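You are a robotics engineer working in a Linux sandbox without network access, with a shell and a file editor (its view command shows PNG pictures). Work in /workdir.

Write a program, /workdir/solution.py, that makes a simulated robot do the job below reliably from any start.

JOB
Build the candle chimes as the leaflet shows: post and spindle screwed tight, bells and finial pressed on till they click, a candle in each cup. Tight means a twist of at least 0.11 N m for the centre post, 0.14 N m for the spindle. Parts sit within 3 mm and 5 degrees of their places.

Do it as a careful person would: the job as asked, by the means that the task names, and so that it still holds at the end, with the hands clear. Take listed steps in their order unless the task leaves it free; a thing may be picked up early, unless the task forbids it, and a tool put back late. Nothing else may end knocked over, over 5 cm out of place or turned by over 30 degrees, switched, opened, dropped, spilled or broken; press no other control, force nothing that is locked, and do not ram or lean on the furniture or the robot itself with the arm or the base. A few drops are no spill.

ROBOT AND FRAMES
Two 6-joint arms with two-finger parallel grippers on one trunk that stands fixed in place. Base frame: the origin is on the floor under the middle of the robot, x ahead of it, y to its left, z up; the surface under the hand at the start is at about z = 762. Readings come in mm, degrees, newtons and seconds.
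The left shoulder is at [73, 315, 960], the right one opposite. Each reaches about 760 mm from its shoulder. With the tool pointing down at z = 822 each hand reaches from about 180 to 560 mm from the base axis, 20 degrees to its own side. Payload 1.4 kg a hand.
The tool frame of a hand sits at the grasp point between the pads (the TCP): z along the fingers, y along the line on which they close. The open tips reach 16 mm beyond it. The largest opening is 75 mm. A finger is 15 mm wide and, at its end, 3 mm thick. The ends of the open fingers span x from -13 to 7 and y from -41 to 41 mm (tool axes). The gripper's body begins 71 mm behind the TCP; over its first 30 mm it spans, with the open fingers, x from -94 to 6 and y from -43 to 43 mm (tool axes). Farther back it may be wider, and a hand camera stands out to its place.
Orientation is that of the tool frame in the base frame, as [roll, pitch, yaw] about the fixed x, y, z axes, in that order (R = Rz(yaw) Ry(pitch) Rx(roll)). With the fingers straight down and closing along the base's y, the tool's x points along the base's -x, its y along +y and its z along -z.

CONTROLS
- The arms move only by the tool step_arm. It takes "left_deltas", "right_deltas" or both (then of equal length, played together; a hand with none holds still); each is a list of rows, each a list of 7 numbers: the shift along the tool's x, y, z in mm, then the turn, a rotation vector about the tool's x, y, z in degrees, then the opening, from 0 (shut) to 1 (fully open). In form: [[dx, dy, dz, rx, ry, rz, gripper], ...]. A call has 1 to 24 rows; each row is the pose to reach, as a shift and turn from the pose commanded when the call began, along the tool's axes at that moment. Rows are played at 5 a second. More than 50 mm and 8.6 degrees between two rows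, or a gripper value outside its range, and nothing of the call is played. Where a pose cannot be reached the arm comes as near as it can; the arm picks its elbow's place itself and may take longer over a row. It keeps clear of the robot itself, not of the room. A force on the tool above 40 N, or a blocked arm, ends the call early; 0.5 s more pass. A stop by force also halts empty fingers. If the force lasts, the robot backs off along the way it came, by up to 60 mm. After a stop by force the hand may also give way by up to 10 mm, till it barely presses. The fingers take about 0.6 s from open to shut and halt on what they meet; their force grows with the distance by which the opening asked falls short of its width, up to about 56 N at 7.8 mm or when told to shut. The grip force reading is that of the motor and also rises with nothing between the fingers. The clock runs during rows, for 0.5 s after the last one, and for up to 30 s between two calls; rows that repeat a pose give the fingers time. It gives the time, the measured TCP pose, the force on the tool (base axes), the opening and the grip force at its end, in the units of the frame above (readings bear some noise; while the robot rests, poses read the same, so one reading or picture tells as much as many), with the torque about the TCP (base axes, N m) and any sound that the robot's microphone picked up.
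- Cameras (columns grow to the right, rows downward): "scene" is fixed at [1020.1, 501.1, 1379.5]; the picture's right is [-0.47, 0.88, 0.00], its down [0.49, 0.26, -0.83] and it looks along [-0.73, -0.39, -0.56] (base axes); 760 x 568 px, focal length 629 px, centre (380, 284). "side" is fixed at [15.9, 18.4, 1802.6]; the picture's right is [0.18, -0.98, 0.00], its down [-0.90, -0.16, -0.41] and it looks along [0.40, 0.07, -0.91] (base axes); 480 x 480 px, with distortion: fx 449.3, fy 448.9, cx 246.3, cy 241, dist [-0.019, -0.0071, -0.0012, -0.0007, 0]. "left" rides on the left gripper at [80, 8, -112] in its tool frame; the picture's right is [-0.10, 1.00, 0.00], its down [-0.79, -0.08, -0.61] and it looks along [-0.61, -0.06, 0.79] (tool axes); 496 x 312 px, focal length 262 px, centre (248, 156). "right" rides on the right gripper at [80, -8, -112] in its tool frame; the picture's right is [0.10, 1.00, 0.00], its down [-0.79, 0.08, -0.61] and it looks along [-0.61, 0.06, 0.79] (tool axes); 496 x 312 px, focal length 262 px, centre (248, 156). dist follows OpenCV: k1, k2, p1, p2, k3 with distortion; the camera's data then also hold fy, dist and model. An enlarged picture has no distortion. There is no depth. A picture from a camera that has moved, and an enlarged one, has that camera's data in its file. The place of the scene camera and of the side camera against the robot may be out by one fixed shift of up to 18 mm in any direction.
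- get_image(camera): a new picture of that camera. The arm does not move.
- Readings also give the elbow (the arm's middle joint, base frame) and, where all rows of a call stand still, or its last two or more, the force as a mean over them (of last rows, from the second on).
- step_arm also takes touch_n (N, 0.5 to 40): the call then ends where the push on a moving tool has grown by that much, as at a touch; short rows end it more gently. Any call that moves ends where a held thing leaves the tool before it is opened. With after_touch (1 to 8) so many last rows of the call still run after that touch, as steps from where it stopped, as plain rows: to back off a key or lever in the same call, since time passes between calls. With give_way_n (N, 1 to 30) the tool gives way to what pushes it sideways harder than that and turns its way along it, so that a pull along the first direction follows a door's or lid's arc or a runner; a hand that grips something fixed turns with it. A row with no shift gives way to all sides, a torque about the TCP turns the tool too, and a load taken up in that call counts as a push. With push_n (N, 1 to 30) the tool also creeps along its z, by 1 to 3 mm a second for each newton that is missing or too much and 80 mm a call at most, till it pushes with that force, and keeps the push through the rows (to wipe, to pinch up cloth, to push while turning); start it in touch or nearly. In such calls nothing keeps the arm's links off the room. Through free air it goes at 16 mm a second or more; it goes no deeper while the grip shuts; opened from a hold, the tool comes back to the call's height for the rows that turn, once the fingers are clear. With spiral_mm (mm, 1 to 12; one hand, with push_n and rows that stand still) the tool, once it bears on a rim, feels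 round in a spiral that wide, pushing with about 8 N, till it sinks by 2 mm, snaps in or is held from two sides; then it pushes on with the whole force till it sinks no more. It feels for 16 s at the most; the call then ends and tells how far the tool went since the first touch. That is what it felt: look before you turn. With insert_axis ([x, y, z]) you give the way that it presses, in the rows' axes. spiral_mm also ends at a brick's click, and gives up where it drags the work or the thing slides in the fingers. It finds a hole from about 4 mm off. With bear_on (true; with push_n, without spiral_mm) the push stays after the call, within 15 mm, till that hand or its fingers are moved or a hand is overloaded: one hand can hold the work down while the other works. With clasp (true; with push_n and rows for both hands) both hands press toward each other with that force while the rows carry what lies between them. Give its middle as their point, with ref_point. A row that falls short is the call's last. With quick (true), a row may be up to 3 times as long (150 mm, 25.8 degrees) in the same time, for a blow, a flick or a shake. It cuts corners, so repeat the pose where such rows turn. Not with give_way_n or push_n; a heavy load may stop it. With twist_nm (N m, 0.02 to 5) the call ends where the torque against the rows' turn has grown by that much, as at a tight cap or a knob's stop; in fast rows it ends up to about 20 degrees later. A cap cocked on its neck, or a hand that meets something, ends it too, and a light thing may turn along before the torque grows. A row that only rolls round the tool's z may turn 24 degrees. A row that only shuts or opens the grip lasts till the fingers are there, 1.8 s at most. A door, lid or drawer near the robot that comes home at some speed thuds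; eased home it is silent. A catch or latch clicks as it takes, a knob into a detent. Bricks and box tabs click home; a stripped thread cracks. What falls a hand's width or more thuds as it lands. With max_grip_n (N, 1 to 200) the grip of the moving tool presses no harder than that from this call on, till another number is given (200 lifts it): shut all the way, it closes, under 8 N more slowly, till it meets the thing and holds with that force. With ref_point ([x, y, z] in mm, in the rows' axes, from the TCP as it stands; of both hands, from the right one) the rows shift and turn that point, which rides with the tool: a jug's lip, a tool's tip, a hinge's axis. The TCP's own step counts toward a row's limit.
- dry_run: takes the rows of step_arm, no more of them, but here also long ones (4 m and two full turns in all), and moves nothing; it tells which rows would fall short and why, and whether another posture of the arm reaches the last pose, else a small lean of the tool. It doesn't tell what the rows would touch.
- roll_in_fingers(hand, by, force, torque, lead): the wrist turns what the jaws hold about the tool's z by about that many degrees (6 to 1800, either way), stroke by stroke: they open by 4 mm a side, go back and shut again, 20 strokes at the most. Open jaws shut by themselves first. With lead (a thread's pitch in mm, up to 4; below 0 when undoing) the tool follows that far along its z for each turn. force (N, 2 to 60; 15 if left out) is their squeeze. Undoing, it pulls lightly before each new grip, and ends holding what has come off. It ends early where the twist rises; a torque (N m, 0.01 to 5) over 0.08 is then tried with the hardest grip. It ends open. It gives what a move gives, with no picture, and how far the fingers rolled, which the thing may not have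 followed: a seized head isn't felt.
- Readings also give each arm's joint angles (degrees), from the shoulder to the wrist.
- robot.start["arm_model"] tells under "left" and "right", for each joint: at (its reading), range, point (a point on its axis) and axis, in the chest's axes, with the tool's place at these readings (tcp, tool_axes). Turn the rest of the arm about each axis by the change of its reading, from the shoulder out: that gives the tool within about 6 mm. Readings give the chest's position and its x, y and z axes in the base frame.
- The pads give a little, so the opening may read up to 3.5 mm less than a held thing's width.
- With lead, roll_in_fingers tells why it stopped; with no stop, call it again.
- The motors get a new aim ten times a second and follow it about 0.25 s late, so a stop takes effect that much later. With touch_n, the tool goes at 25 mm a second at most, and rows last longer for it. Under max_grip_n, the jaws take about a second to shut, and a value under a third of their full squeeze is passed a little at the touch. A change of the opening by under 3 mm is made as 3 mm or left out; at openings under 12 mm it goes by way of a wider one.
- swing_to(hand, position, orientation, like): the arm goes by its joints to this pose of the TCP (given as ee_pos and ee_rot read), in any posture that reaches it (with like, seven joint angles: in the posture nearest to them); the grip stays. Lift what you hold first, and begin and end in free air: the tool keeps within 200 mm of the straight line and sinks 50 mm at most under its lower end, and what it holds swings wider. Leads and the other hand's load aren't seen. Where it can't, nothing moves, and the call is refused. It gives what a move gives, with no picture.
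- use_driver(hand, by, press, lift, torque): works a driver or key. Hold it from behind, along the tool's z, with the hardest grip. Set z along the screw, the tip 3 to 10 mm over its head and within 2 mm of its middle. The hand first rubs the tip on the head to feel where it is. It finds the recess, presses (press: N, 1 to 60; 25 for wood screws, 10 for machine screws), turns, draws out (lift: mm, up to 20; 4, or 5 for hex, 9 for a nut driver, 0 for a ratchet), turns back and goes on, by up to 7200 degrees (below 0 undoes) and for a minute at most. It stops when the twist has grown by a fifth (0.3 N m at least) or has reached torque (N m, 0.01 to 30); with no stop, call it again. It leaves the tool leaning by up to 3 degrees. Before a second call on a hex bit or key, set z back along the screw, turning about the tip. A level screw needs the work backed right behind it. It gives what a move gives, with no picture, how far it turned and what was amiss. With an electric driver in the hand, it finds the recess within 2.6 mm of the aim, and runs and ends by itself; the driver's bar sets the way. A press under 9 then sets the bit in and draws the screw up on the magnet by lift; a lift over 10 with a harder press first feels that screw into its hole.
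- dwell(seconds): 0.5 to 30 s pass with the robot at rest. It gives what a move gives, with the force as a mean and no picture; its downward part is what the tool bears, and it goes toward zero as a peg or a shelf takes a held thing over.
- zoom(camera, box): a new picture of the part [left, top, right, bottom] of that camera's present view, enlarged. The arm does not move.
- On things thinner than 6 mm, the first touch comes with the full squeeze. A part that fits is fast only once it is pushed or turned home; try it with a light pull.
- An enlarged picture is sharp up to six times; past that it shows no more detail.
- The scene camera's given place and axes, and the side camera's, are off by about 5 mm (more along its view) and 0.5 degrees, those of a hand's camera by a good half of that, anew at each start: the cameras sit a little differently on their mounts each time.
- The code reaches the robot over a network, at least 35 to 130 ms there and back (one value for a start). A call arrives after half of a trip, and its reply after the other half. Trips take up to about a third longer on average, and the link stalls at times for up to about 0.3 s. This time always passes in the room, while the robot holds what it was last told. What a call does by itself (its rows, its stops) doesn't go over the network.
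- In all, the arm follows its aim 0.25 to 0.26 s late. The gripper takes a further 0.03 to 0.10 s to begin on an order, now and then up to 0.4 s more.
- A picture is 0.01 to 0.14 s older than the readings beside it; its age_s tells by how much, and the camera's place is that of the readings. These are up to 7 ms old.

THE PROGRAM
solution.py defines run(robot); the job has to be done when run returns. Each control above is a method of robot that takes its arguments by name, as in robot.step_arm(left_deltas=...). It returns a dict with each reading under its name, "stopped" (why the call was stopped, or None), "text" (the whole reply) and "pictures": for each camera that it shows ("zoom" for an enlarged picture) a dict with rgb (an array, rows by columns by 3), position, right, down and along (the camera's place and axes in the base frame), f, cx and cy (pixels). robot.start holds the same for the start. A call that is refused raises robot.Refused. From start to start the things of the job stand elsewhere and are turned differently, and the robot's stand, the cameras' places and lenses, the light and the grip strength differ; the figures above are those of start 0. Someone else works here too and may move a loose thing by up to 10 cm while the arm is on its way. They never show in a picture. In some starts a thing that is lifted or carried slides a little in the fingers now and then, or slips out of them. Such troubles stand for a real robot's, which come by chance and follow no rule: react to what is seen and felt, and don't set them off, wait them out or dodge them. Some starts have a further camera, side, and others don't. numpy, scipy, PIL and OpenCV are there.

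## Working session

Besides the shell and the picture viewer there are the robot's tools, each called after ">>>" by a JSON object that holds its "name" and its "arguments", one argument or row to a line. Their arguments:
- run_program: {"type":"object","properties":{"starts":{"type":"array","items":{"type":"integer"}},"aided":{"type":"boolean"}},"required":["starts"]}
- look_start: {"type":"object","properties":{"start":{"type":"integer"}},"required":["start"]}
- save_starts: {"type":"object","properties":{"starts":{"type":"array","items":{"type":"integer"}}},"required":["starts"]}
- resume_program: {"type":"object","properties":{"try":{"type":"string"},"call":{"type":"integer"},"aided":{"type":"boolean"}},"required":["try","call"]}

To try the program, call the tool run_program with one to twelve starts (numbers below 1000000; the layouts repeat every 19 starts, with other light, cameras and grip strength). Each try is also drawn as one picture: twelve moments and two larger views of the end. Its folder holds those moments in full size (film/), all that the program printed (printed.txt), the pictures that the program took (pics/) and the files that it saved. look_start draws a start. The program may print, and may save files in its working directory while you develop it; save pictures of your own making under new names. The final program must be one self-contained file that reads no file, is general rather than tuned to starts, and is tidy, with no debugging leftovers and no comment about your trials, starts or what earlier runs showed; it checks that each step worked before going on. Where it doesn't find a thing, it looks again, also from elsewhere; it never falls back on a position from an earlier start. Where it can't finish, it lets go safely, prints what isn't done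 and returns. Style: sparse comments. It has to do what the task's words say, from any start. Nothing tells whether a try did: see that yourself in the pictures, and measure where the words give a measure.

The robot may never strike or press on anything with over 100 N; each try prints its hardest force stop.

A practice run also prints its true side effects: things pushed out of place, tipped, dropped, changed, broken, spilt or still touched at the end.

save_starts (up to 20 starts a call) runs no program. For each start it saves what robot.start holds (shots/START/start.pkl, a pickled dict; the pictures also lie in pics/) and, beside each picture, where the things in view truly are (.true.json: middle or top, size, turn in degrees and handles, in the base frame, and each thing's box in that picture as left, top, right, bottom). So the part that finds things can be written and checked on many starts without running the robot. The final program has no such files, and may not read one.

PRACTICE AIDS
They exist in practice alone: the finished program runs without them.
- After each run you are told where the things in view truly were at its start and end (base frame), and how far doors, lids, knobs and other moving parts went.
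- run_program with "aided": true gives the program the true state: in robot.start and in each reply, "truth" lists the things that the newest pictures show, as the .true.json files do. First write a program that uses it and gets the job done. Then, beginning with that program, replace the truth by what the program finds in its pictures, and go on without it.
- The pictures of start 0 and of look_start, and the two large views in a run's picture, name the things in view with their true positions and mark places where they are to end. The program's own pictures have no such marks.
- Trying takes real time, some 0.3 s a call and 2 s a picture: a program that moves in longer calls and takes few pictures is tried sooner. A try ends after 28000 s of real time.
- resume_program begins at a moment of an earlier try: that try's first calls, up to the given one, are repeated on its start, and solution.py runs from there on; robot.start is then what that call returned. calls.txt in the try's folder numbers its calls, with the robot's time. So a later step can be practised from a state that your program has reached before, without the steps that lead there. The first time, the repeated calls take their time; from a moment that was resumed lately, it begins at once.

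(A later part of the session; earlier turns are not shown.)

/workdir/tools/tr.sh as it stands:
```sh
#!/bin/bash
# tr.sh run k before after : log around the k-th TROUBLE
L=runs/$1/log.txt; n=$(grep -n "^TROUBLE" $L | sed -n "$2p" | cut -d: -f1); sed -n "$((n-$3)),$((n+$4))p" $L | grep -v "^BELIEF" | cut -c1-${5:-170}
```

>>> {"name": "run_program", "arguments": {
  "starts": [100,101,102,103,104,105,106,107]
}}

```text
start 100: the program ran to its end; ended at 1404 s after 1080 calls; force stops 0; side effects: none; picture: runs/037_start100/film.png
truly, at the start (base frame, mm): chime base middle [403.0, 50.0, 779.0], turned 25.0 degrees; chime candle middle [479.0, 355.0, 818.0], turned -89.0 degrees; chime candle middle [480.0, 310.0, 818.0], turned -89.0 degrees; chime candle middle [481.0, 265.0, 818.0], turned -89.0 degrees; chime candle middle [482.0, 220.0, 818.0], turned -89.0 degrees; bell arm middle [382.0, -106.0, 775.0], turned -17.0 degrees; vane wheel middle [401.0, -260.0, 806.0], turned -66.0 degrees; centre post middle [522.0, -109.0, 830.0], turned -97.0 degrees; spindle middle [567.0, -155.0, 773.0], turned 154.0 degrees; bell middle [393.0, 235.0, 777.0], turned 107.0 degrees; bell middle [374.0, 465.0, 777.0], turned 50.0 degrees; flame finial middle [595.0, 325.0, 771.0], turned 84.0 degrees; candle rack middle [480.0, 287.0, 775.0], turned -89.0 degrees
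truly, at the end (base frame, mm): chime base middle [403.0, 51.0, 779.0], turned 26.0 degrees; chime candle middle [421.0, 104.0, 822.0], turned -55.0 degrees; chime candle middle [351.0, 69.0, 822.0], turned -114.0 degrees; chime candle middle [456.0, 32.0, 822.0], turned -115.0 degrees; chime candle middle [385.0, -2.0, 822.0], turned -172.0 degrees; bell arm middle [404.0, 52.0, 912.0], turned -64.0 degrees; vane wheel middle [403.0, 51.0, 963.0], turned -34.0 degrees; centre post middle [403.0, 51.0, 853.0], turned -69.0 degrees; spindle middle [403.0, 51.0, 951.0], turned -100.0 degrees; bell middle [429.0, -1.0, 921.0], turned 83.0 degrees; bell middle [379.0, 104.0, 921.0], turned 4.0 degrees; flame finial middle [403.0, 50.0, 1018.0], turned 133.0 degrees; travel candle middle [70.0, -570.0, 758.0], turned -168.0 degrees; tea light box middle [80.0, -670.0, 757.0], turned 178.0 degrees; candle rack middle [477.0, 289.0, 775.0], turned -89.0 degrees; votive box middle [-35.0, -570.0, 761.0], turned 176.0 degrees

start 101: the program ran to its end; ended at 1373 s after 1089 calls; force stops 0; side effects: none; picture: runs/037_start101/film.png
truly, at the start (base frame, mm): chime base middle [362.0, 102.0, 779.0], turned -32.0 degrees; chime candle middle [489.0, 429.0, 818.0], turned -74.0 degrees; chime candle middle [501.0, 385.0, 818.0], turned -74.0 degrees; chime candle middle [514.0, 342.0, 818.0], turned -74.0 degrees; chime candle middle [526.0, 299.0, 818.0], turned -74.0 degrees; bell arm middle [310.0, -207.0, 775.0], turned -85.0 degrees; vane wheel middle [446.0, -169.0, 806.0], turned -82.0 degrees; centre post middle [418.0, -45.0, 830.0], turned -114.0 degrees; spindle middle [281.0, -82.0, 773.0], turned -10.0 degrees; bell middle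 [286.0, 350.0, 777.0], turned -62.0 degrees; bell middle [349.0, 395.0, 777.0], turned -99.0 degrees; flame finial middle [339.0, 269.0, 771.0], turned 139.0 degrees; candle rack middle [507.0, 364.0, 775.0], turned -74.0 degrees
truly, at the end (base frame, mm): chime base middle [361.0, 102.0, 779.0], turned -31.0 degrees; chime candle middle [348.0, 156.0, 822.0], turned -124.0 degrees; chime candle middle [415.0, 115.0, 822.0], turned -82.0 degrees; chime candle middle [307.0, 89.0, 822.0], turned -122.0 degrees; chime candle middle [375.0, 47.0, 822.0], turned -138.0 degrees; bell arm middle [361.0, 102.0, 912.0], turned -31.0 degrees; vane wheel middle [361.0, 102.0, 963.0], turned -72.0 degrees; centre post middle [361.0, 102.0, 853.0], turned -93.0 degrees; spindle middle [361.0, 102.0, 951.0], turned -140.0 degrees; bell middle [311.0, 131.0, 921.0], turned -113.0 degrees; bell middle [411.0, 72.0, 921.0], turned -153.0 degrees; flame finial middle [361.0, 102.0, 1018.0], turned 164.0 degrees; tea light box middle [30.0, -620.0, 757.0], turned 178.0 degrees; candle rack middle [504.0, 363.0, 775.0], turned -74.0 degrees; matchbox middle [-85.0, -620.0, 749.0], turned -174.0 degrees

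start 102: the program ran to its end; ended at 1271 s after 973 calls; force stops 0; side effects: none; picture: runs/037_start102/film.png
truly, at the start (base frame, mm): chime base middle [383.0, -45.0, 779.0], turned -5.0 degrees; chime candle middle [577.0, 272.0, 818.0], turned -91.0 degrees; chime candle middle [576.0, 227.0, 818.0], turned -91.0 degrees; chime candle middle [575.0, 182.0, 818.0], turned -91.0 degrees; chime candle middle [575.0, 137.0, 818.0], turned -91.0 degrees; bell arm middle [546.0, -56.0, 775.0], turned -110.0 degrees; vane wheel middle [461.0, -310.0, 806.0], turned -136.0 degrees; centre post middle [500.0, -190.0, 830.0], turned -93.0 degrees; spindle middle [333.0, -175.0, 773.0], turned -52.0 degrees; bell middle [451.0, 284.0, 777.0], turned 46.0 degrees; bell middle [387.0, 134.0, 777.0], turned 99.0 degrees; flame finial middle [391.0, 305.0, 771.0], turned 49.0 degrees; candle rack middle [576.0, 205.0, 775.0], turned -91.0 degrees; leaflet middle [730.0, -131.0, 895.0], turned -84.0 degrees
truly, at the end (base frame, mm): chime base middle [383.0, -45.0, 779.0], turned -6.0 degrees; chime candle middle [426.0, -10.0, 822.0], turned -157.0 degrees; chime candle middle [348.0, -2.0, 822.0], turned -136.0 degrees; chime candle middle [419.0, -89.0, 822.0], turned -75.0 degrees; chime candle middle [340.0, -80.0, 822.0], turned -115.0 degrees; bell arm middle [384.0, -45.0, 912.0], turned -95.0 degrees; vane wheel middle [383.0, -45.0, 963.0], turned -94.0 degrees; centre post middle [383.0, -45.0, 853.0], turned -68.0 degrees; spindle middle [383.0, -45.0, 951.0], turned 166.0 degrees; bell middle [389.0, 13.0, 921.0], turned 10.0 degrees; bell middle [378.0, -102.0, 921.0], turned 83.0 degrees; flame finial middle [383.0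, -45.0, 1018.0], turned 138.0 degrees; travel candle middle [70.0, -620.0, 758.0], turned -168.0 degrees; tea light box middle [80.0, -720.0, 757.0], turned 178.0 degrees; votive box middle [-35.0, -620.0, 761.0], turned 176.0 degrees; matchbox middle [-35.0, -720.0, 749.0], turned -174.0 degrees

start 103: the program ran to its end; ended at 1384 s after 1044 calls; force stops 0; side effects: none; picture: runs/037_start103/film.png
truly, at the start (base frame, mm): chime base middle [414.0, 86.0, 779.0], turned 144.0 degrees; chime candle middle [461.0, 418.0, 818.0], turned -76.0 degrees; chime candle middle [472.0, 374.0, 818.0], turned -76.0 degrees; chime candle middle [483.0, 331.0, 818.0], turned -76.0 degrees; chime candle middle [494.0, 287.0, 818.0], turned -76.0 degrees; bell arm middle [287.0, -198.0, 775.0], turned 67.0 degrees; vane wheel middle [463.0, -157.0, 806.0], turned -167.0 degrees; centre post middle [308.0, -67.0, 830.0], turned -105.0 degrees; spindle middle [248.0, -1.0, 773.0], turned -127.0 degrees; bell middle [351.0, 501.0, 777.0], turned -30.0 degrees; bell middle [363.0, 233.0, 777.0], turned -151.0 degrees; flame finial middle [245.0, 478.0, 771.0], turned -137.0 degrees; candle rack middle [478.0, 352.0, 775.0], turned -76.0 degrees; leaflet middle [657.0, 82.0, 895.0], turned -89.0 degrees
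truly, at the end (base frame, mm): chime base middle [414.0, 87.0, 779.0], turned 143.0 degrees; chime candle middle [406.0, 145.0, 822.0], turned 33.0 degrees; chime candle middle [359.0, 79.0, 822.0], turned -147.0 degrees; chime candle middle [469.0, 94.0, 822.0], turned -87.0 degrees; chime candle middle [421.0, 32.0, 822.0], turned -147.0 degrees; bell arm middle [414.0, 87.0, 912.0], turned 143.0 degrees; vane wheel middle [414.0, 87.0, 963.0], turned -119.0 degrees; centre post middle [414.0, 87.0, 853.0], turned -60.0 degrees; spindle middle [414.0, 87.0, 951.0], turned 104.0 degrees; bell middle [368.0, 122.0, 921.0], turned -87.0 degrees; bell middle [460.0, 51.0, 921.0], turned -120.0 degrees; flame finial middle [414.0, 87.0, 1018.0], turned 129.0 degrees; travel candle middle [20.0, -520.0, 758.0], turned -168.0 degrees; candle rack middle [476.0, 352.0, 775.0], turned -76.0 degrees; tea light box middle [30.0, -620.0, 757.0], turned 178.0 degrees

start 104: the program ran to its end; ended at 1405 s after 1091 calls; force stops 0; side effects: none; picture: runs/037_start104/film.png
truly, at the start (base frame, mm): chime base middle [392.0, -30.0, 779.0], turned -99.0 degrees; chime candle middle [509.0, 388.0, 818.0], turned -66.0 degrees; chime candle middle [528.0, 347.0, 818.0], turned -66.0 degrees; chime candle middle [546.0, 306.0, 818.0], turned -66.0 degrees; chime candle middle [564.0, 265.0, 818.0], turned -66.0 degrees; bell arm middle [335.0, -175.0, 775.0], turned -9.0 degrees; vane wheel middle [454.0, -296.0, 806.0], turned 175.0 degrees; centre post middle [546.0, -92.0, 830.0], turned -97.0 degrees; spindle middle [533.0, 21.0, 773.0], turned -103.0 degrees; bell middle [400.0, 160.0, 777.0], turned 112.0 degrees; bell middle [403.0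, 225.0, 777.0], turned -118.0 degrees; flame finial middle [293.0, 402.0, 771.0], turned 110.0 degrees; candle rack middle [537.0, 327.0, 775.0], turned -66.0 degrees; leaflet middle [722.0, -40.0, 895.0], turned -79.0 degrees
truly, at the end (base frame, mm): chime base middle [392.0, -30.0, 779.0], turned -99.0 degrees; chime candle middle [359.0, 14.0, 822.0], turned -128.0 degrees; chime candle middle [437.0, 3.0, 822.0], turned -67.0 degrees; chime candle middle [346.0, -63.0, 822.0], turned -109.0 degrees; chime candle middle [425.0, -74.0, 822.0], turned -129.0 degrees; bell arm middle [392.0, -30.0, 912.0], turned -9.0 degrees; vane wheel middle [392.0, -29.0, 963.0], turned -137.0 degrees; centre post middle [392.0, -30.0, 853.0], turned -68.0 degrees; spindle middle [392.0, -30.0, 951.0], turned 59.0 degrees; bell middle [449.0, -39.0, 921.0], turned 103.0 degrees; bell middle [334.0, -21.0, 921.0], turned -151.0 degrees; flame finial middle [391.0, -29.0, 1018.0], turned 152.0 degrees; tea light box middle [80.0, -670.0, 757.0], turned 178.0 degrees; candle rack middle [533.0, 327.0, 775.0], turned -66.0 degrees

start 105: the program ran to its end; ended at 1383 s after 1093 calls; force stops 0; side effects: none; picture: runs/037_start105/film.png
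truly, at the start (base frame, mm): chime base middle [434.0, 12.0, 779.0], turned 19.0 degrees; chime candle middle [423.0, 290.0, 818.0], turned -88.0 degrees; chime candle middle [425.0, 245.0, 818.0], turned -88.0 degrees; chime candle middle [427.0, 200.0, 818.0], turned -88.0 degrees; chime candle middle [428.0, 155.0, 818.0], turned -88.0 degrees; bell arm middle [323.0, -198.0, 775.0], turned -4.0 degrees; vane wheel middle [307.0, -314.0, 806.0], turned -70.0 degrees; centre post middle [424.0, -171.0, 830.0], turned -127.0 degrees; spindle middle [236.0, -98.0, 773.0], turned -73.0 degrees; bell middle [320.0, 193.0, 777.0], turned 92.0 degrees; bell middle [212.0, 130.0, 777.0], turned 55.0 degrees; flame finial middle [574.0, 193.0, 771.0], turned 141.0 degrees; candle rack middle [426.0, 223.0, 775.0], turned -88.0 degrees; leaflet middle [696.0, -108.0, 895.0], turned -84.0 degrees
truly, at the end (base frame, mm): chime base middle [434.0, 12.0, 779.0], turned 19.0 degrees; chime candle middle [384.0, 37.0, 822.0], turned -140.0 degrees; chime candle middle [459.0, 61.0, 822.0], turned -43.0 degrees; chime candle middle [410.0, -38.0, 822.0], turned -163.0 degrees; chime candle middle [484.0, -14.0, 822.0], turned -61.0 degrees; bell arm middle [434.0, 13.0, 912.0], turned 18.0 degrees; vane wheel middle [434.0, 12.0, 963.0], turned -40.0 degrees; centre post middle [434.0, 12.0, 853.0], turned -118.0 degrees; spindle middle [434.0, 12.0, 951.0], turned -171.0 degrees; bell middle [489.0, 31.0, 921.0], turned 71.0 degrees; bell middle [379.0, -5.0, 921.0], turned 134.0 degrees; flame finial middle [434.0, 13.0, 1018.0], turned 124.0 degrees; travel candle middle [20.0, -620.0, 758.0], turned -168.0 degrees; candle rack middle [424.0, 221.0, 775.0], turned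 -88.0 degrees

start 106: the program ran to its end; ended at 1371 s after 1094 calls; force stops 0; side effects: none; picture: runs/037_start106/film.png
truly, at the start (base frame, mm): chime base middle [303.0, 69.0, 779.0], turned 87.0 degrees; chime candle middle [380.0, 357.0, 818.0], turned -90.0 degrees; chime candle middle [380.0, 312.0, 818.0], turned -90.0 degrees; chime candle middle [380.0, 267.0, 818.0], turned -90.0 degrees; chime candle middle [380.0, 222.0, 818.0], turned -90.0 degrees; bell arm middle [202.0, -241.0, 775.0], turned -100.0 degrees; vane wheel middle [335.0, -252.0, 806.0], turned 162.0 degrees; centre post middle [269.0, -97.0, 830.0], turned -62.0 degrees; spindle middle [176.0, -49.0, 773.0], turned -147.0 degrees; bell middle [232.0, 199.0, 777.0], turned -149.0 degrees; bell middle [219.0, 347.0, 777.0], turned -105.0 degrees; flame finial middle [453.0, 270.0, 771.0], turned 84.0 degrees; candle rack middle [380.0, 290.0, 775.0], turned -90.0 degrees; leaflet middle [585.0, -163.0, 895.0], turned -73.0 degrees
truly, at the end (base frame, mm): chime base middle [304.0, 69.0, 779.0], turned 87.0 degrees; chime candle middle [267.0, 111.0, 822.0], turned -84.0 degrees; chime candle middle [346.0, 106.0, 822.0], turned -80.0 degrees; chime candle middle [262.0, 32.0, 822.0], turned -164.0 degrees; chime candle middle [340.0, 28.0, 822.0], turned -122.0 degrees; bell arm middle [304.0, 70.0, 912.0], turned 87.0 degrees; vane wheel middle [304.0, 70.0, 963.0], turned -179.0 degrees; centre post middle [304.0, 69.0, 853.0], turned -52.0 degrees; spindle middle [304.0, 69.0, 951.0], turned -146.0 degrees; bell middle [301.0, 12.0, 921.0], turned -161.0 degrees; bell middle [308.0, 128.0, 921.0], turned -118.0 degrees; flame finial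 middle [304.0, 70.0, 1018.0], turned 145.0 degrees; candle rack middle [379.0, 291.0, 775.0], turned -90.0 degrees; flapjack middle [473.0, 744.0, 779.0], turned -171.0 degrees; flapjack middle [506.0, 750.0, 779.0], turned -171.0 degrees

start 107: the program ran to its end; ended at 1189 s after 920 calls; force stops 0; side effects: none; picture: runs/037_start107/film.png
truly, at the start (base frame, mm): chime base middle [415.0, -23.0, 779.0], turned 168.0 degrees; chime candle middle [447.0, 330.0, 818.0], turned -112.0 degrees; chime candle middle [430.0, 288.0, 818.0], turned -112.0 degrees; chime candle middle [413.0, 247.0, 818.0], turned -112.0 degrees; chime candle middle [396.0, 205.0, 818.0], turned -112.0 degrees; bell arm middle [295.0, -145.0, 775.0], turned -90.0 degrees; vane wheel middle [318.0, -309.0, 806.0], turned -8.0 degrees; centre post middle [520.0, -187.0, 830.0], turned -91.0 degrees; spindle middle [474.0, -301.0, 773.0], turned 60.0 degrees; bell middle [316.0, 157.0, 777.0], turned -70.0 degrees; bell middle [558.0, 181.0, 777.0], turned 99.0 degrees; flame finial middle [226.0, 365.0, 771.0], turned -52.0 degrees; candle rack middle [422.0, 268.0, 775.0], turned -112.0 degrees; leaflet middle [669.0, -126.0, 895.0], turned -86.0 degrees
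truly, at the end (base frame, mm): chime base middle [414.0, -22.0, 779.0], turned 169.0 degrees; chime candle middle [382.0, 26.0, 822.0], turned -172.0 degrees; chime candle middle [460.0, 9.0, 822.0], turned -91.0 degrees; chime candle middle [368.0, -53.0, 822.0], turned 148.0 degrees; chime candle middle [445.0, -68.0, 822.0], turned -131.0 degrees; bell arm middle [415.0, -22.0, 912.0], turned -101.0 degrees; vane wheel middle [415.0, -22.0, 963.0], turned 21.0 degrees; centre post middle [414.0, -22.0, 853.0], turned -63.0 degrees; spindle middle [414.0, -22.0, 951.0], turned 177.0 degrees; bell middle [426.0, 35.0, 921.0], turned -70.0 degrees; bell middle [404.0, -79.0, 921.0], turned 73.0 degrees; flame finial middle [415.0, -22.0, 1018.0], turned 138.0 degrees; candle rack middle [419.0, 266.0, 775.0], turned -112.0 degrees; travel candle middle [20.0, -620.0, 758.0], turned -168.0 degrees; flapjack middle [523.0, 694.0, 779.0], turned -170.0 degrees; tea light box middle [30.0, -720.0, 757.0], turned 178.0 degrees
```

```bash
cd /workdir; for d in runs/037_*; do echo "== $d $(grep -c 'NO SIDE' $d/log.txt)"; grep -h "TROUBLE\|STOPPED\|CRASH\|END\| tight \|ASKEW\|REFIT" $d/log.txt | cut -c1-140 | tr '\n' '|'; echo; grep -h "LEAN" $d/log.txt | tail -6 | tr '\n' '|'; echo; cat $d/printed.txt | head -5; done
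```

```text
== runs/037_start100 1
STEP 0 post screwed tight | tight True |STEP 6 spindle screwed tight | ASKEW 0.0 | ASKEW -0.1 | tight True | ASKEW -0.2 |END t1404 cpu212 MB400 |
 LEAN candle 0.1 | LEAN wheel 1.6 | LEAN candle 0.0 | LEAN candle 0.5 | LEAN candle 0.4 | LEAN candle 0.0 |
== runs/037_start101 1
STEP 0 post screwed tight |TROUBLE Lost("the spindle isn't where it was") t148 #111 review:1746 <check:1735 <approach:1753 <station:2146 <screw:2167 <place_post:2078 <|STEP 0 post screwed tight | tight False | tight True |STEP 6 spindle screwed tight | ASKEW -5.2 | ASKEW 0.6 | tight True | ASKEW 1.1 |END t1373 cpu152 MB400 |
 LEAN wheel 3.5 | LEAN wheel 0.1 | LEAN candle 1.9 | LEAN candle 0.3 | LEAN candle 0.6 | LEAN candle 0.3 |
== runs/037_start102 1
STEP 0 post screwed tight | tight True |STEP 6 spindle screwed tight | ASKEW 0.4 | tight True | ASKEW 0.6 |END t1271 cpu136 MB399 |
 LEAN wheel 2.2 | LEAN wheel 0.1 | LEAN candle 0.0 | LEAN candle 2.7 | LEAN candle 0.3 | LEAN candle 0.7 |
== runs/037_start103 1
STEP 0 post screwed tight | tight False | tight True |TROUBLE Slipped('the arm has slipped') t610 #457 command:887 <play:913 <rise:1022 <lift:1793 <take:1832 <bring:1954 <place:1986 <place_arm:2|STEP 6 spindle screwed tight | ASKEW -0.2 | tight True | ASKEW -0.2 |TROUBLE Lost("the bell isn't where it was") t1092 #785 check:1734 <approach:1753 <grasp:1774 <lift:1792 <take:1832 <bring:1954 <press_on:222|END t1384 cpu155 MB386 |
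 LEAN candle 0.6 | LEAN wheel 0.1 | LEAN candle 0.3 | LEAN candle 0.4 | LEAN candle 0.3 | LEAN candle 0.6 |
== runs/037_start104 1
STEP 0 post screwed tight | tight True |STEP 6 spindle screwed tight |TROUBLE Lost("the spindle isn't where it was") t622 #483 check:1734 <approach:1753 <grasp:1774 <lift:1792 <move:1841 <take:1828 <bring:1954 |STEP 6 spindle screwed tight | ASKEW -2.4 | ASKEW -0.2 | tight True | ASKEW -0.0 |TROUBLE Trouble("the wheel doesn't sit right") t1373 #1059 verify:1982 <leave:1968 <straighten:2021 <crown:2232 <perform:2302 <build:2327 |END t1405 cpu160 MB392 |
 LEAN wheel 3.0 | LEAN wheel 0.6 | LEAN candle 0.3 | LEAN candle 1.7 | LEAN candle 0.2 | LEAN candle 0.3 |
== runs/037_start105 0
STEP 0 post screwed tight | tight True |TROUBLE Trouble("the candle doesn't sit right") t531 #408 verify:1982 <leave:1968 <place:1986 <place_candle:2068 <perform:2302 <build:2327 |STEP 6 spindle screwed tight | ASKEW -0.0 | tight True | ASKEW -0.2 |END t1383 cpu155 MB416 |
 LEAN candle 0.1 | LEAN wheel 0.8 | LEAN candle 1.4 | LEAN candle 0.2 | LEAN candle 0.3 | LEAN candle 0.2 |
== runs/037_start106 0
STEP 0 post screwed tight | tight True | REFIT False spindle pad in part [1.9 5.5 6. ] cpu0.5 lean 90 |STEP 6 spindle screwed tight | ASKEW 0.3 | tight True | ASKEW -0.1 |END t1371 cpu166 MB413 |
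 LEAN wheel 3.6 | LEAN wheel 0.1 | LEAN candle 0.2 | LEAN candle 0.1 | LEAN candle 0.5 | LEAN candle 0.6 |
== runs/037_start107 1
STEP 0 post screwed tight | tight True |STEP 6 spindle screwed tight | ASKEW -0.2 | tight True | ASKEW -0.2 |END t1188 cpu124 MB392 |
 LEAN candle 0.9 | LEAN wheel 0.1 | LEAN candle 0.3 | LEAN candle 0.0 | LEAN candle 0.5 | LEAN candle 0.9 |
```

View /workdir/runs/037_start103/film.png

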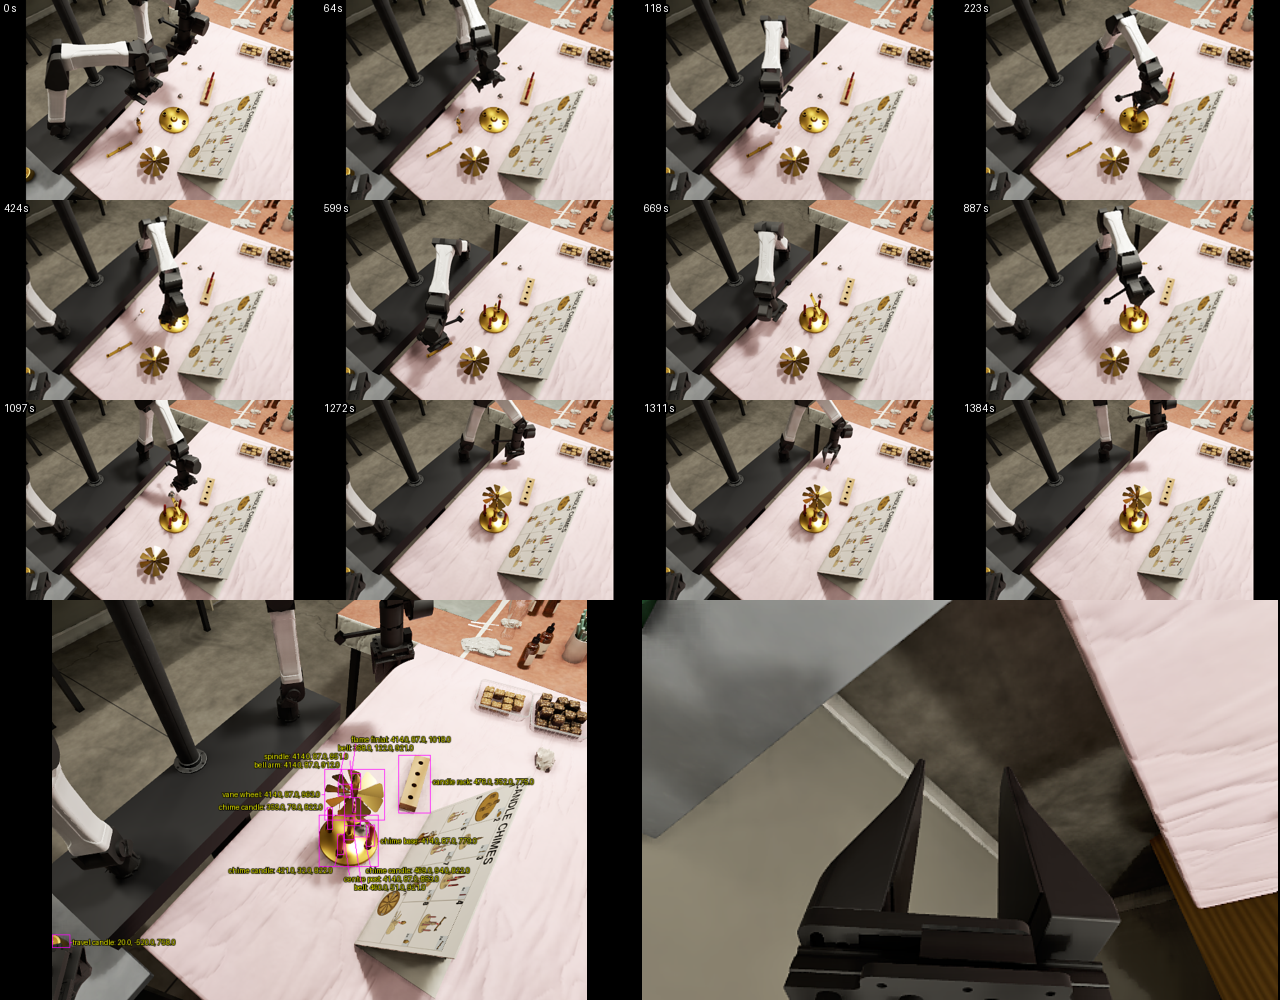

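```bash
cd /workdir && tools/tr.sh 037_start104 2 62 50 150
```

```text
   @1005 right: fing 93/0.0 fing 92/0.0 fini 88/0.8 whee 67/1.1 
  #1006 t1320 R3 15.2mm 0.3d g42 touch_=18 > 392.4 -27.4 1017.7 F0,0,1 M0.00 op42.2 sq0   
   @1007 right: fing 91/0.0 fing 87/0.0 fini 86/0.5 
  #1008 t1321 R2 1.5mm 0.2d g42 > 392.6 -28.1 1017.1 F6,5,4 M-0.03 op42.2 sq0   
  #1009 t1322 R2 0.6mm 0.2d g42 > 391.6 -26.8 1016.5 F0,-1,-1 M0.00 op42.2 sq0   
  #1010 t1324 R3 0.0mm 0.0d g0 max_gr=50 > 391.6 -27.2 1017.2 F-0,-0,0 M0.01 op17.0 sq51   
  #1011 t1326 R4 16.2mm 3.4d g0 > 392.0 -27.8 1017.1 F4,3,8 M0.02 op17.0 sq51   
  #1012 t1327 R4 15.5mm 3.4d g0 > 392.5 -28.7 1016.1 F-2,-1,7 M-0.01 op17.0 sq51   
  #1013 t1328 R4 15.4mm 3.5d g0 > 392.7 -29.3 1015.5 F-1,-0,11 M-0.03 op17.0 sq51   
  #1014 t1330 R4 9.6mm 2.1d g0 > 392.6 -29.3 1015.0 F-1,0,15 M0.01 op17.0 sq51   
  #1015 t1331 R4 9.2mm 2.1d g0 > 392.0 -29.5 1013.7 F0,-0,17 M-0.01 op17.0 sq51  {'heard': 'snap'} 
  #1016 t1332 R4 24.1mm 5.7d g0 > 393.0 -29.1 1014.6 F-1,-0,10 M0.02 op17.0 sq50   
  #1017 t1334 R4 19.8mm 4.4d g0 > 393.0 -28.8 1015.5 F1,1,6 M0.02 op17.0 sq51   
  #1018 t1335 R4 20.5mm 4.4d g0 > 393.2 -28.7 1015.9 F-4,-3,0 M0.00 op17.0 sq51   
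-- release right wheel 
  #1019 t1336 R1 0.9mm 0.5d g0 > 393.2 -28.7 1016.0 F-4,-2,-1 M-0.04 op17.0 sq52   
  #1020 t1338 R3 0.0mm 0.0d g34 > 393.2 -28.7 1016.1 F-0,-0,-1 M0.00 op34.0 sq0   
  #1021 t1339 R7 52.9mm 0.5d g34 > 392.4 -28.2 1071.4 F-1,-1,-1 M-0.02 op34.0 sq0   
   @1022 right: fing 95/0.0 fing 97/0.0 whee 67/0.7 whee 72/0.7 fini 63/3.5 fini 66/4.4 
   @1023 scene: whee 38/0.0 whee 39/0.2 fini 76!3/3.2 
 VERIFIED finial -0.3,-0.4,-0.7 tilt 2.3 yaw -134 
   @1024 scene: whee 65/3.0 whee 76/2.8 fini 74/0.4 
 LEAN wheel 3.0 
 OPTION cpu0: 116 right [('lean 28 toward 48', array([ 393.3,  -28.9, 1015.4]))] 
-- grasp right wheel 
-- approach right wheel 
  #1027 t1342 R1 0.0mm 0.0d g40 > 389.8 -26.2 1072.1 F5,3,4 M0.05 op40.0 sq0   
  #1028 t1344 R3 10.0mm 7.2d g40 > 395.8 -28.5 1058.4 F2,2,1 M-0.03 op40.0 sq0   
-- check right wheel 
   @1029 right: fing 92/0.0 fing 97/0.0 whee 78/1.4 fini 34/0.4 fini 63/1.2 whee 68!3/2.1 whee 79/2.1 
   @1030 scene: whee 69/0.8 whee 74/1.2 
   @1031 scene: rack 89/0.0 
  #1032 t1347 R5 29.3mm 1.3d g40 touch_=18 > 395.7 -30.5 1029.7 F3,2,2 M0.00 op40.0 sq0   
   @1033 right: fing 90/0.0 fing 97/0.0 whee 79/1.3 spin 73/0.8 fini 53/0.5 spin 72/2.2 fini 67/1.0 whee 71/0.7 whee 79/0.8 
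  #1034 t1349 R3 14.1mm 0.5d g40 touch_=18 > 395.2 -30.2 1016.2 F-1,-2,-1 M0.04 op40.0 sq0   
   @1035 right: fing 91/0.0 fing 98/0.0 whee 75/0.5 
  #1036 t1350 R2 1.8mm 0.1d g40 > 394.7 -30.0 1015.1 F-2,-3,-2 M0.07 op40.0 sq0   
  #1037 t1351 R2 0.6mm 0.1d g40 > 394.5 -29.5 1015.6 F0,-0,0 M0.02 op40.0 sq0   
  #1038 t1354 R3 0.0mm 0.0d g0 max_gr=25 > 394.5 -29.1 1017.1 F-0,-0,1 M0.02 op17.4 sq20   
  #1039 t1355 R3 6.1mm 7.5d g0 > 391.5 -27.2 1018.5 F1,1,0 M-0.02 op17.4 sq20   
  #1040 t1356 R2 1.9mm 0.5d g0 > 391.1 -26.9 1019.0 F2,1,-1 M-0.02 op17.4 sq20   
  #1041 t1357 R2 1.5mm 0.3d g0 > 390.8 -26.5 1019.3 F-2,-3,-3 M0.01 op17.4 sq21   
  #1042 t1358 R2 1.3mm 0.2d g0 > 391.0 -27.1 1021.1 F2,2,0 M-0.01 op17.4 sq20   
   @1043 scene: base 83/0.5 
  #1044 t1359 R2 0.8mm 0.2d g0 > 390.7 -26.7 1021.0 F0,2,-1 M0.00 op17.4 sq20   
  #1045 t1360 R2 0.5mm 0.1d g0 > 390.6 -26.6 1021.1 F1,-1,-1 M0.00 op17.4 sq20   
  #1046 t1361 R2 0.5mm 0.1d g0 > 390.6 -26.6 1021.2 F0,0,-0 M-0.01 op17.4 sq21   
  #1047 t1362 R2 0.5mm 0.1d g0 > 390.7 -26.1 1022.3 F0,-1,-2 M0.02 op17.4 sq20   
  #1048 t1363 R3 4.3mm 0.2d g0 > 390.6 -26.5 1020.4 F1,2,2 M0.07 op17.4 sq20   
  #1049 t1364 R3 4.3mm 0.3d g0 > 391.2 -27.4 1017.4 F-3,-2,-3 M-0.04 op17.4 sq21   
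  #1050 t1365 R3 3.8mm 0.3d g0 > 390.3 -26.8 1017.1 F2,2,2 M-0.04 op17.4 sq20   
 sunk -0.8,-0.5,-0.1 tilt 0.5 yaw -162 
-- release right spindle 
  #1051 t1366 R1 1.2mm 0.5d g0 > 389.7 -26.3 1017.1 F6,4,3 M0.02 op17.4 sq20   
  #1052 t1368 R3 0.0mm 0.0d g32 > 390.7 -27.2 1017.1 F1,1,1 M-0.02 op32.6 sq0   
  #1053 t1370 R6 43.4mm 0.7d g32 > 391.1 -27.9 1063.2 F-1,-2,-1 M0.00 op32.6 sq0   
   @1054 right: fing 91/0.0 fing 95/0.0 whee 78/6.3 fini 63/0.4 
   @1055 scene: whee 76/1.3 spin 86/0.1 
  #1056 t1371 R4 28.6mm 0.3d g32 > 390.1 -27.7 1092.3 F-1,-1,-2 M-0.01 op32.6 sq0   
  #1057 t1373 R5 128.8mm 15.3d g32 > 288.8 -106.5 1085.3 F2,0,-1 M0.00 op32.6 sq0   
   @1058 right: whee 70/2.0 whee 70/2.0 spin 72/0.7 spin 58/1.1 arm 86/0.2 post 76/0.4 fini 58/0.2 bell 63/1.1 bell 76/0.2 
   @1059 scene: whee 77/1.0 spin 85/0.1 
TROUBLE Trouble("the wheel doesn't sit right") t1373 #1059 verify:1982 <leave:1968 <straighten:2021 <crown:2232 <perform:2302 <build:2327 
  #1060 t1375 L3 4.2mm 0.6d g34 > 257.3 471.1 987.2 F-0,0,-0 M0.00 op34.0 sq0   
  #1061 t1377 L2 0.0mm 0.0d g36 > 257.4 471.0 987.2 F0,0,-0 M-0.06 op37.0 sq0   
  #1062 t1378 R3 3.2mm 0.4d g32 > 289.2 -108.2 1086.2 F1,0,0 M0.00 op32.6 sq0   
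  #1063 t1379 R2 0.0mm 0.0d g36 > 290.0 -108.7 1085.9 F0,0,-1 M-0.02 op36.3 sq0   
STEP 10 finial pressed on 
-- press finial 
 OPTION cpu0: 116 right [('lean 25 toward 35', array([ 388.7,  -25.6, 1015.2]))] 
-- grasp right finial 
-- approach right finial 
  #1066 t1380 R1 0.0mm 0.0d g42 > 290.1 -108.8 1086.0 F-1,0,-0 M-0.03 op42.5 sq0   
  #1067 t1382 R5 128.4mm 17.0d g42 > 388.2 -26.7 1069.0 F-3,-4,-3 M0.02 op42.5 sq0   
-- check right finial 
   @1068 right: fing 92/0.0 fini 67/3.9 fini 65/4.8 whee 78/1.9 
   @1069 scene: fini 74/0.3 
   @1070 scene: rack 89/0.0 
  #1071 t1385 R6 35.2mm 2.8d g42 touch_=18 > 390.2 -25.4 1029.4 F1,1,1 M0.00 op42.5 sq0   
   @1072 right: fing 92/0.0 fing 92/0.0 fini 84/0.7 whee 80/0.7 
  #1073 t1386 R3 13.2mm 0.3d g42 touch_=18 > 389.4 -25.4 1015.9 F2,1,1 M-0.01 op42.5 sq0   
   @1074 right: fing 89/0.0 fing 85/0.0 fini 89/0.4 
  #1075 t1388 R3 0.0mm 0.0d g0 max_gr=50 > 388.6 -25.7 1017.4 F-0,1,2 M0.01 op17.4 sq50   
  #1076 t1390 R4 2.9mm 0.3d g0 > 389.8 -26.8 1017.3 F1,1,2 M0.00 op17.4 sq50   
  #1077 t1391 R4 1.1mm 0.2d g0 > 390.0 -27.1 1017.3 F1,1,2 M-0.03 op17.4 sq50   
  #1078 t1393 R4 0.3mm 0.1d g0 > 390.2 -27.3 1017.3 F1,2,2 M-0.05 op17.4 sq50   
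-- release right wheel 
  #1079 t1393 R1 1.2mm 0.4d g0 > 390.2 -27.1 1017.4 F1,1,1 M0.00 op17.4 sq50   
  #1080 t1395 R3 0.0mm 0.0d g34 > 390.4 -26.8 1017.5 F-0,0,1 M-0.02 op34.4 sq0   
  #1081 t1397 R7 51.2mm 0.6d g34 > 388.8 -25.6 1070.9 F-6,-4,-6 M0.02 op34.4 sq0   
   @1082 right: fing 90/0.0 fing 91/0.0 whee 57!3/2.8 whee 57!3/2.8 fini 75/3.3 
   @1083 scene: whee 41/0.0 whee 40/0.4 fini 73/2.5 
 VERIFIED finial -0.4,-0.7,-0.5 tilt 2.1 yaw -115 
   @1084 scene: whee 74/3.7 fini 75/0.1 
 LEAN wheel 0.6 
-- inspect 
 route right 3 cpu0.3 
  #1085 t1402 R16 468.6mm 79.8d g34 > 251.9 -471.5 982.7 F2,-1,1 M0.00 op34.4 sq0   
   @1086 scene: rack 90/0.0 
   @1087 scene: cand 84/0.0 
 LEAN candle 0.3 
   @1088 scene: cand 87/0.1 
 LEAN candle 1.7 
   @1089 scene: cand 88/0.1 
 LEAN candle 0.2 
 LEAN candle 0.3 
DONE 
  #1090 t1404 L2 0.0mm 0.0d g37 > 257.6 470.9 987.2 F0,0,0 M0.00 op37.0 sq0   
  #1091 t1405 R2 0.0mm 0.0d g36 > 251.8 -471.5 982.7 F1,-1,1 M0.02 op34.4 sq0   
END t1405 cpu160 MB392 
```

```bash
cd /workdir && tools/tr.sh 037_start105 1 34 42 150
```

```text
  #378 t505 L2 9.5mm 1.6d g0 > 375.0 41.1 866.3 F0,-0,1 M-0.01 op11.6 sq12   
  #379 t506 L1 1.5mm 0.1d g0 > 375.2 40.6 864.9 F1,1,0 M0.01 op11.6 sq12   
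  #380 t507 L1 0.2mm 0.1d g0 > 375.2 40.6 864.9 F0,1,1 M-0.02 op11.6 sq12   
  #381 t507 L1 0.1mm 0.1d g0 > 375.6 40.6 864.9 F0,-0,1 M0.01 op11.6 sq13   
   @382 left: fing 43/0.0 fing 72/0.0 base 75/1.3 cand 71/0.5 cand 72/1.4 arm 75/0.5 post 59/0.3 cand 71/0.1 cand 76/0.2 cand 81/0.2 
   @383 scene: base 88/0.0 cand 54/0.8 cand 53/6.3 
  #384 t509 L1 1.6mm 0.1d g0 > 374.3 40.1 863.5 F0,-0,-0 M0.04 op11.6 sq12   
  #385 t510 L1 1.4mm 0.1d g0 > 375.0 40.9 864.0 F-1,0,-0 M0.05 op11.6 sq13   
  #386 t510 L1 1.0mm 0.1d g0 > 375.1 40.5 864.2 F-4,3,-1 M-0.02 op11.6 sq12   
  #387 t511 L1 0.6mm 0.1d g0 > 375.2 40.6 864.3 F-1,1,-1 M0.04 op11.6 sq13   
  #388 t512 L1 0.6mm 0.1d g0 > 375.1 38.8 865.1 F2,-2,1 M-0.05 op11.6 sq13   
 hover -1.7,-0.5,20.8 tilt 0.1 yaw -4 
  #389 t513 L3 3.6mm 0.2d g0 > 376.9 39.2 865.3 F1,-0,0 M0.04 op11.6 sq13   
  #390 t515 L5 5.0mm 0.4d g0 > 375.8 41.0 859.6 F-0,-0,1 M0.00 op11.6 sq12   
  #391 t516 L3 3.2mm 0.1d g0 > 377.0 40.6 857.4 F-4,0,1 M0.04 op11.6 sq12   
  #392 t517 L3 3.6mm 0.1d g0 > 376.8 39.7 854.2 F1,-1,1 M0.00 op11.6 sq12   
  #393 t518 L3 3.5mm 0.2d g0 > 376.6 39.1 850.9 F0,-0,2 M-0.03 op11.6 sq12   
  #394 t519 L3 3.4mm 0.0d g0 > 376.5 39.5 848.6 F-1,-0,0 M0.01 op11.6 sq13   
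  #395 t521 L3 3.6mm 0.1d g0 > 376.7 40.1 845.8 F-1,1,1 M0.05 op11.6 sq13   
  #396 t522 L4 3.5mm 0.2d g0 > 376.8 39.9 843.0 F-0,-0,3 M0.02 op11.6 sq13   
  #397 t523 L2 1.3mm 0.2d g0 > 377.0 39.7 843.0 F-0,0,2 M0.06 op11.6 sq12   
 sunk 0.1,-2.2,-1.2 tilt 0.6 yaw -4 
   @398 left: fing 39/0.0 fing 72/0.0 base 74/0.4 cand 72/0.3 cand 67/8.4 
   @399 scene: base 89/0.0 cand 40/0.4 cand 30/12.0 
-- release left base 
  #400 t524 L1 4.9mm 0.9d g0 > 377.7 40.3 843.3 F1,-2,2 M0.03 op11.6 sq13   
  #401 t526 L3 0.0mm 0.0d g28 > 376.3 41.3 841.5 F-1,-0,-0 M0.03 op28.8 sq0   
  #402 t528 L8 71.1mm 0.4d g28 > 375.7 42.1 907.6 F1,1,-1 M-0.04 op28.8 sq0   
   @403 left: fing 93/0.0 fing 94/0.0 base 73/0.8 cand 90/1.0 post 69/0.2 cand 76/0.2 cand 83/0.2 cand 87/0.1 
   @404 scene: base 88/0.0 cand 80/2.9 
  #405 t530 L4 28.8mm 0.6d g28 > 374.2 42.5 935.8 F-1,1,-1 M-0.03 op28.8 sq0   
  #406 t531 L5 99.5mm 20.0d g28 > 299.2 90.8 973.2 F-0,0,-0 M-0.01 op28.8 sq0   
   @407 left: base 77/2.4 cand 92/0.9 post 72/0.2 cand 76/0.2 cand 77/0.2 
   @408 scene: base 89/0.0 cand 78/1.4 
TROUBLE Trouble("the candle doesn't sit right") t531 #408 verify:1982 <leave:1968 <place:1986 <place_candle:2068 <perform:2302 <build:2327 
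  #409 t533 L3 3.3mm 0.6d g28 > 299.1 91.3 974.7 F0,0,-0 M0.04 op28.8 sq0   
  #410 t534 L2 0.0mm 0.0d g36 > 299.4 91.4 974.8 F1,-0,0 M0.03 op35.6 sq0   
  #411 t536 R3 3.9mm 0.3d g28 > 247.0 -462.7 987.3 F-1,-1,-0 M0.01 op28.8 sq0   
  #412 t536 R2 0.0mm 0.0d g36 > 246.6 -462.8 988.6 F-0,-0,0 M-0.05 op35.6 sq0   
STEP 4 candle 4 in its cup 
-- take candle 
  #413 t541 L14 379.3mm 81.2d g36 > 252.9 473.1 987.7 F1,1,0 M0.01 op35.6 sq0   
 OPTION cpu2: 93 right [('lean 30 toward 53', array([380.4,  29.6, 847.2])), ('lean 30 toward 38', array([377.9,  31.3, 847.1]))] 
-- grasp right candle 
-- approach right candle 
  #418 t542 R1 0.0mm 0.0d g36 > 246.8 -462.5 988.7 F-1,-0,-0 M0.00 op35.6 sq0   
 route right 3 cpu0.4 
  #419 t547 R20 539.3mm 95.2d g36 > 380.7 31.9 912.0 F0,-0,0 M-0.04 op35.6 sq0   
-- check right candle 
   @420 right: cand 89/3.5 base 93/1.3 post 84/0.4 cand 93/0.1 
   @421 side: cand 75/0.1 
   @422 scene: base 84/0.0 rack 87/0.2 whee 86/0.0 arm 85/0.0 fini 82/0.0 bell 79/0.0 spin 82/0.0 
  #423 t551 R8 48.4mm 2.5d g36 touch_=18 > 380.9 31.8 863.5 F0,-0,1 M-0.02 op35.6 sq0   
   @424 right: fing 89/0.0 fing 77/0.1 cand 84/0.9 base 90/0.9 post 88/0.2 cand 92/0.0 cand 91/0.0 bell 70/0.7 
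  #425 t553 R3 14.5mm 0.4d g36 touch_=18 > 380.1 30.7 850.0 F1,1,0 M0.00 op35.6 sq0   
   @426 right: fing 87/0.0 fing 74/0.1 cand 87/0.3 
  #427 t554 R2 2.7mm 0.1d g36 > 379.9 30.2 847.2 F-0,1,0 M-0.03 op35.6 sq0   
  #428 t557 R3 0.0mm 0.0d g0 max_gr=12 > 378.9 30.3 845.6 F-0,-0,0 M-0.04 op11.6 sq12   
  #429 t559 R6 50.1mm 0.3d g0 > 379.4 30.0 888.6 F-1,-0,-0 M-0.02 op11.6 sq12   
   @430 right: fing 79/0.0 fing 26/0.0 cand 76/1.6 
 in hand 1.5,-0.3,1.4 tilt 0.7 yaw 1 
  #431 t561 R5 11.2mm 16.2d g0 > 378.5 32.0 883.5 F-0,0,0 M0.03 op11.6 sq12   
-- enter right base 
   @432 right: fing 83/0.0 fing 29/0.0 base 90/0.7 cand 80/0.1 post 87/0.1 cand 91/0.1 cand 86/0.0 cand 91/0.1 
  #433 t562 R3 12.6mm 0.6d g0 > 377.4 31.9 872.4 F0,0,0 M0.01 op11.6 sq11   
  #434 t563 R2 4.0mm 0.2d g0 > 377.7 32.2 868.7 F0,-0,0 M0.01 op11.6 sq12   
  #435 t564 R1 1.3mm 0.2d g0 > 376.8 31.4 867.4 F1,-0,2 M-0.02 op11.6 sq12   
   @436 right: fing 82/0.0 fing 26/0.0 base 88/0.3 cand 80/0.2 post 87/0.1 cand 90/0.1 cand 85/0.0 cand 91/0.1 
 hover 0.4,0.2,21.6 tilt 0.1 yaw -0 
  #437 t565 R2 2.6mm 0.1d g0 > 376.8 30.6 864.9 F1,-1,1 M0.03 op11.6 sq12   
  #438 t567 R3 3.2mm 0.0d g0 > 376.6 30.6 861.4 F0,0,-0 M0.01 op11.6 sq12   
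  #439 t568 R2 3.0mm 0.1d g0 > 377.0 31.0 860.5 F1,-0,0 M0.05 op11.6 sq12   
  #440 t569 R4 3.9mm 0.1d g0 > 377.7 31.0 855.4 F-0,-0,1 M0.02 op11.6 sq12   
  #441 t570 R2 2.8mm 0.2d g0 > 377.6 30.3 852.2 F0,0,0 M0.00 op11.6 sq12   
  #442 t571 R2 2.9mm 0.1d g0 > 377.4 30.6 849.2 F-0,0,-0 M-0.01 op11.6 sq12   
  #443 t572 R2 2.9mm 0.1d g0 > 377.6 30.6 847.2 F1,-0,0 M0.01 op11.6 sq12   
```

```bash
cd /workdir && tools/tr.sh 037_start103 1 14 30 150
```

```text
  #445 t598 L3 26.7mm 8.0d g42 > 292.1 -192.5 829.2 F-0,1,1 M0.02 op41.6 sq0   
-- check left arm 
   @446 left: fing 95/0.0 fing 93/0.0 arm 79/5.4 
   @447 scene: arm 78/0.0 
   @448 scene: base 85/0.0 rack 85/0.2 whee 83/0.0 fini 70/0.0 bell 67/0.0 bell 76/0.0 
  #449 t601 L5 29.2mm 0.2d g42 touch_=18 > 291.9 -190.6 799.8 F-0,-0,1 M-0.01 op41.6 sq0   
   @450 left: fing 97/0.0 fing 92/0.0 arm 71/0.5 arm 72/0.9 
  #451 t603 L3 13.6mm 0.1d g42 touch_=18 > 291.6 -190.5 785.3 F1,0,1 M0.01 op41.6 sq0   
   @452 left: fing 90/0.0 fing 90/0.0 arm 73/0.1 
  #453 t604 L2 1.5mm 0.2d g42 > 290.9 -189.8 782.3 F-1,2,-1 M0.05 op41.6 sq0   
  #454 t605 L2 1.5mm 0.2d g42 > 291.8 -191.5 783.5 F-1,2,0 M-0.03 op41.6 sq0   
  #455 t606 L2 0.8mm 0.1d g42 > 291.6 -191.2 781.9 F0,0,0 M0.01 op41.6 sq0   
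  #456 t608 L3 0.0mm 0.0d g0 max_gr=25 > 291.6 -191.2 783.5 F1,-1,1 M0.00 op16.3 sq21   
  #457 t610 L6 48.2mm 0.1d g0 > 292.0 -188.5 821.6 F-0,0,-0 M0.00 op0.0 sq0 row 5 (left): the held thing left the tool; the commanded pose is now the 
TROUBLE Slipped('the arm has slipped') t610 #457 command:887 <play:913 <rise:1022 <lift:1793 <take:1832 <bring:1954 <place:1986 <place_arm:2074 <perfo
  #458 t612 L3 0.0mm 0.0d g0 > 291.9 -188.5 821.8 F0,-1,0 M0.03 op0.0 sq0   
  #459 t613 L2 0.0mm 0.0d g36 > 291.5 -188.6 821.8 F-0,-0,-0 M-0.05 op36.1 sq0   
  #460 t614 L4 31.2mm 0.1d g36 > 291.2 -188.4 848.1 F-0,0,-1 M-0.01 op36.1 sq0   
  #461 t616 L4 28.2mm 0.3d g36 > 290.6 -187.5 875.5 F-0,0,-1 M-0.01 op36.1 sq0   
  #462 t617 R3 1.1mm 0.4d g75 > 249.6 -468.9 983.3 F-1,1,-0 M-0.01 op75.0 sq0   
-- trace arm 
 chart scene @463 
   @463 scene: base 85/0.0 whee 82/0.0 post 72/0.0 
 guess arm 0.83 at [ 285.9 -187.8  762. ] cpu2.2 
   @464 scene: arm 87/0.4 arm 37/4.2 arm 33/0.9 
 confirm arm True [ 286.2 -188.1  775.2] 
STEP 5 bell arm on the post 
-- take arm 
 OPTION cpu1: 81 left [('lean 15 toward -106', array([ 287.1, -184.9,  784.5])), ('lean 15 toward -21', array([412.2,  92.6, 921.8]))] 
-- grasp left arm 
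-- approach left arm 
  #469 t623 L1 0.0mm 0.0d g42 > 290.7 -187.9 876.4 F-1,1,-1 M0.02 op42.0 sq0   
  #470 t625 L4 53.6mm 17.0d g42 > 287.0 -185.4 830.3 F-0,2,-0 M0.03 op42.0 sq0   
-- check left arm 
   @471 left: fing 95/0.0 fing 89/0.0 arm 87/0.7 
   @472 scene: arm 88/0.1 
   @473 scene: base 85/0.0 rack 86/0.1 whee 82/0.0 fini 71/0.0 bell 68/0.0 bell 76/0.0 
  #474 t628 L5 28.9mm 0.5d g42 touch_=18 > 288.1 -186.2 802.2 F1,-1,1 M0.01 op42.0 sq0   
   @475 left: fing 90/0.0 fing 88/0.0 arm 79/0.3 
  #476 t629 L3 13.1mm 0.2d g42 touch_=18 > 287.9 -186.8 790.5 F-0,-0,-0 M0.00 op42.0 sq0   
   @477 left: fing 87/0.0 fing 91/0.0 arm 80/0.1 
  #478 t631 L2 2.0mm 0.2d g42 touch_=18 > 287.3 -185.0 783.3 F3,-6,-2 M-0.01 op42.0 sq0   
  #479 t632 L2 0.6mm 0.1d g42 > 286.9 -184.8 782.8 F1,-2,0 M-0.01 op42.0 sq0   
  #480 t633 L2 1.2mm 0.1d g42 > 286.9 -185.3 783.4 F-1,2,-0 M-0.01 op42.0 sq0   
```

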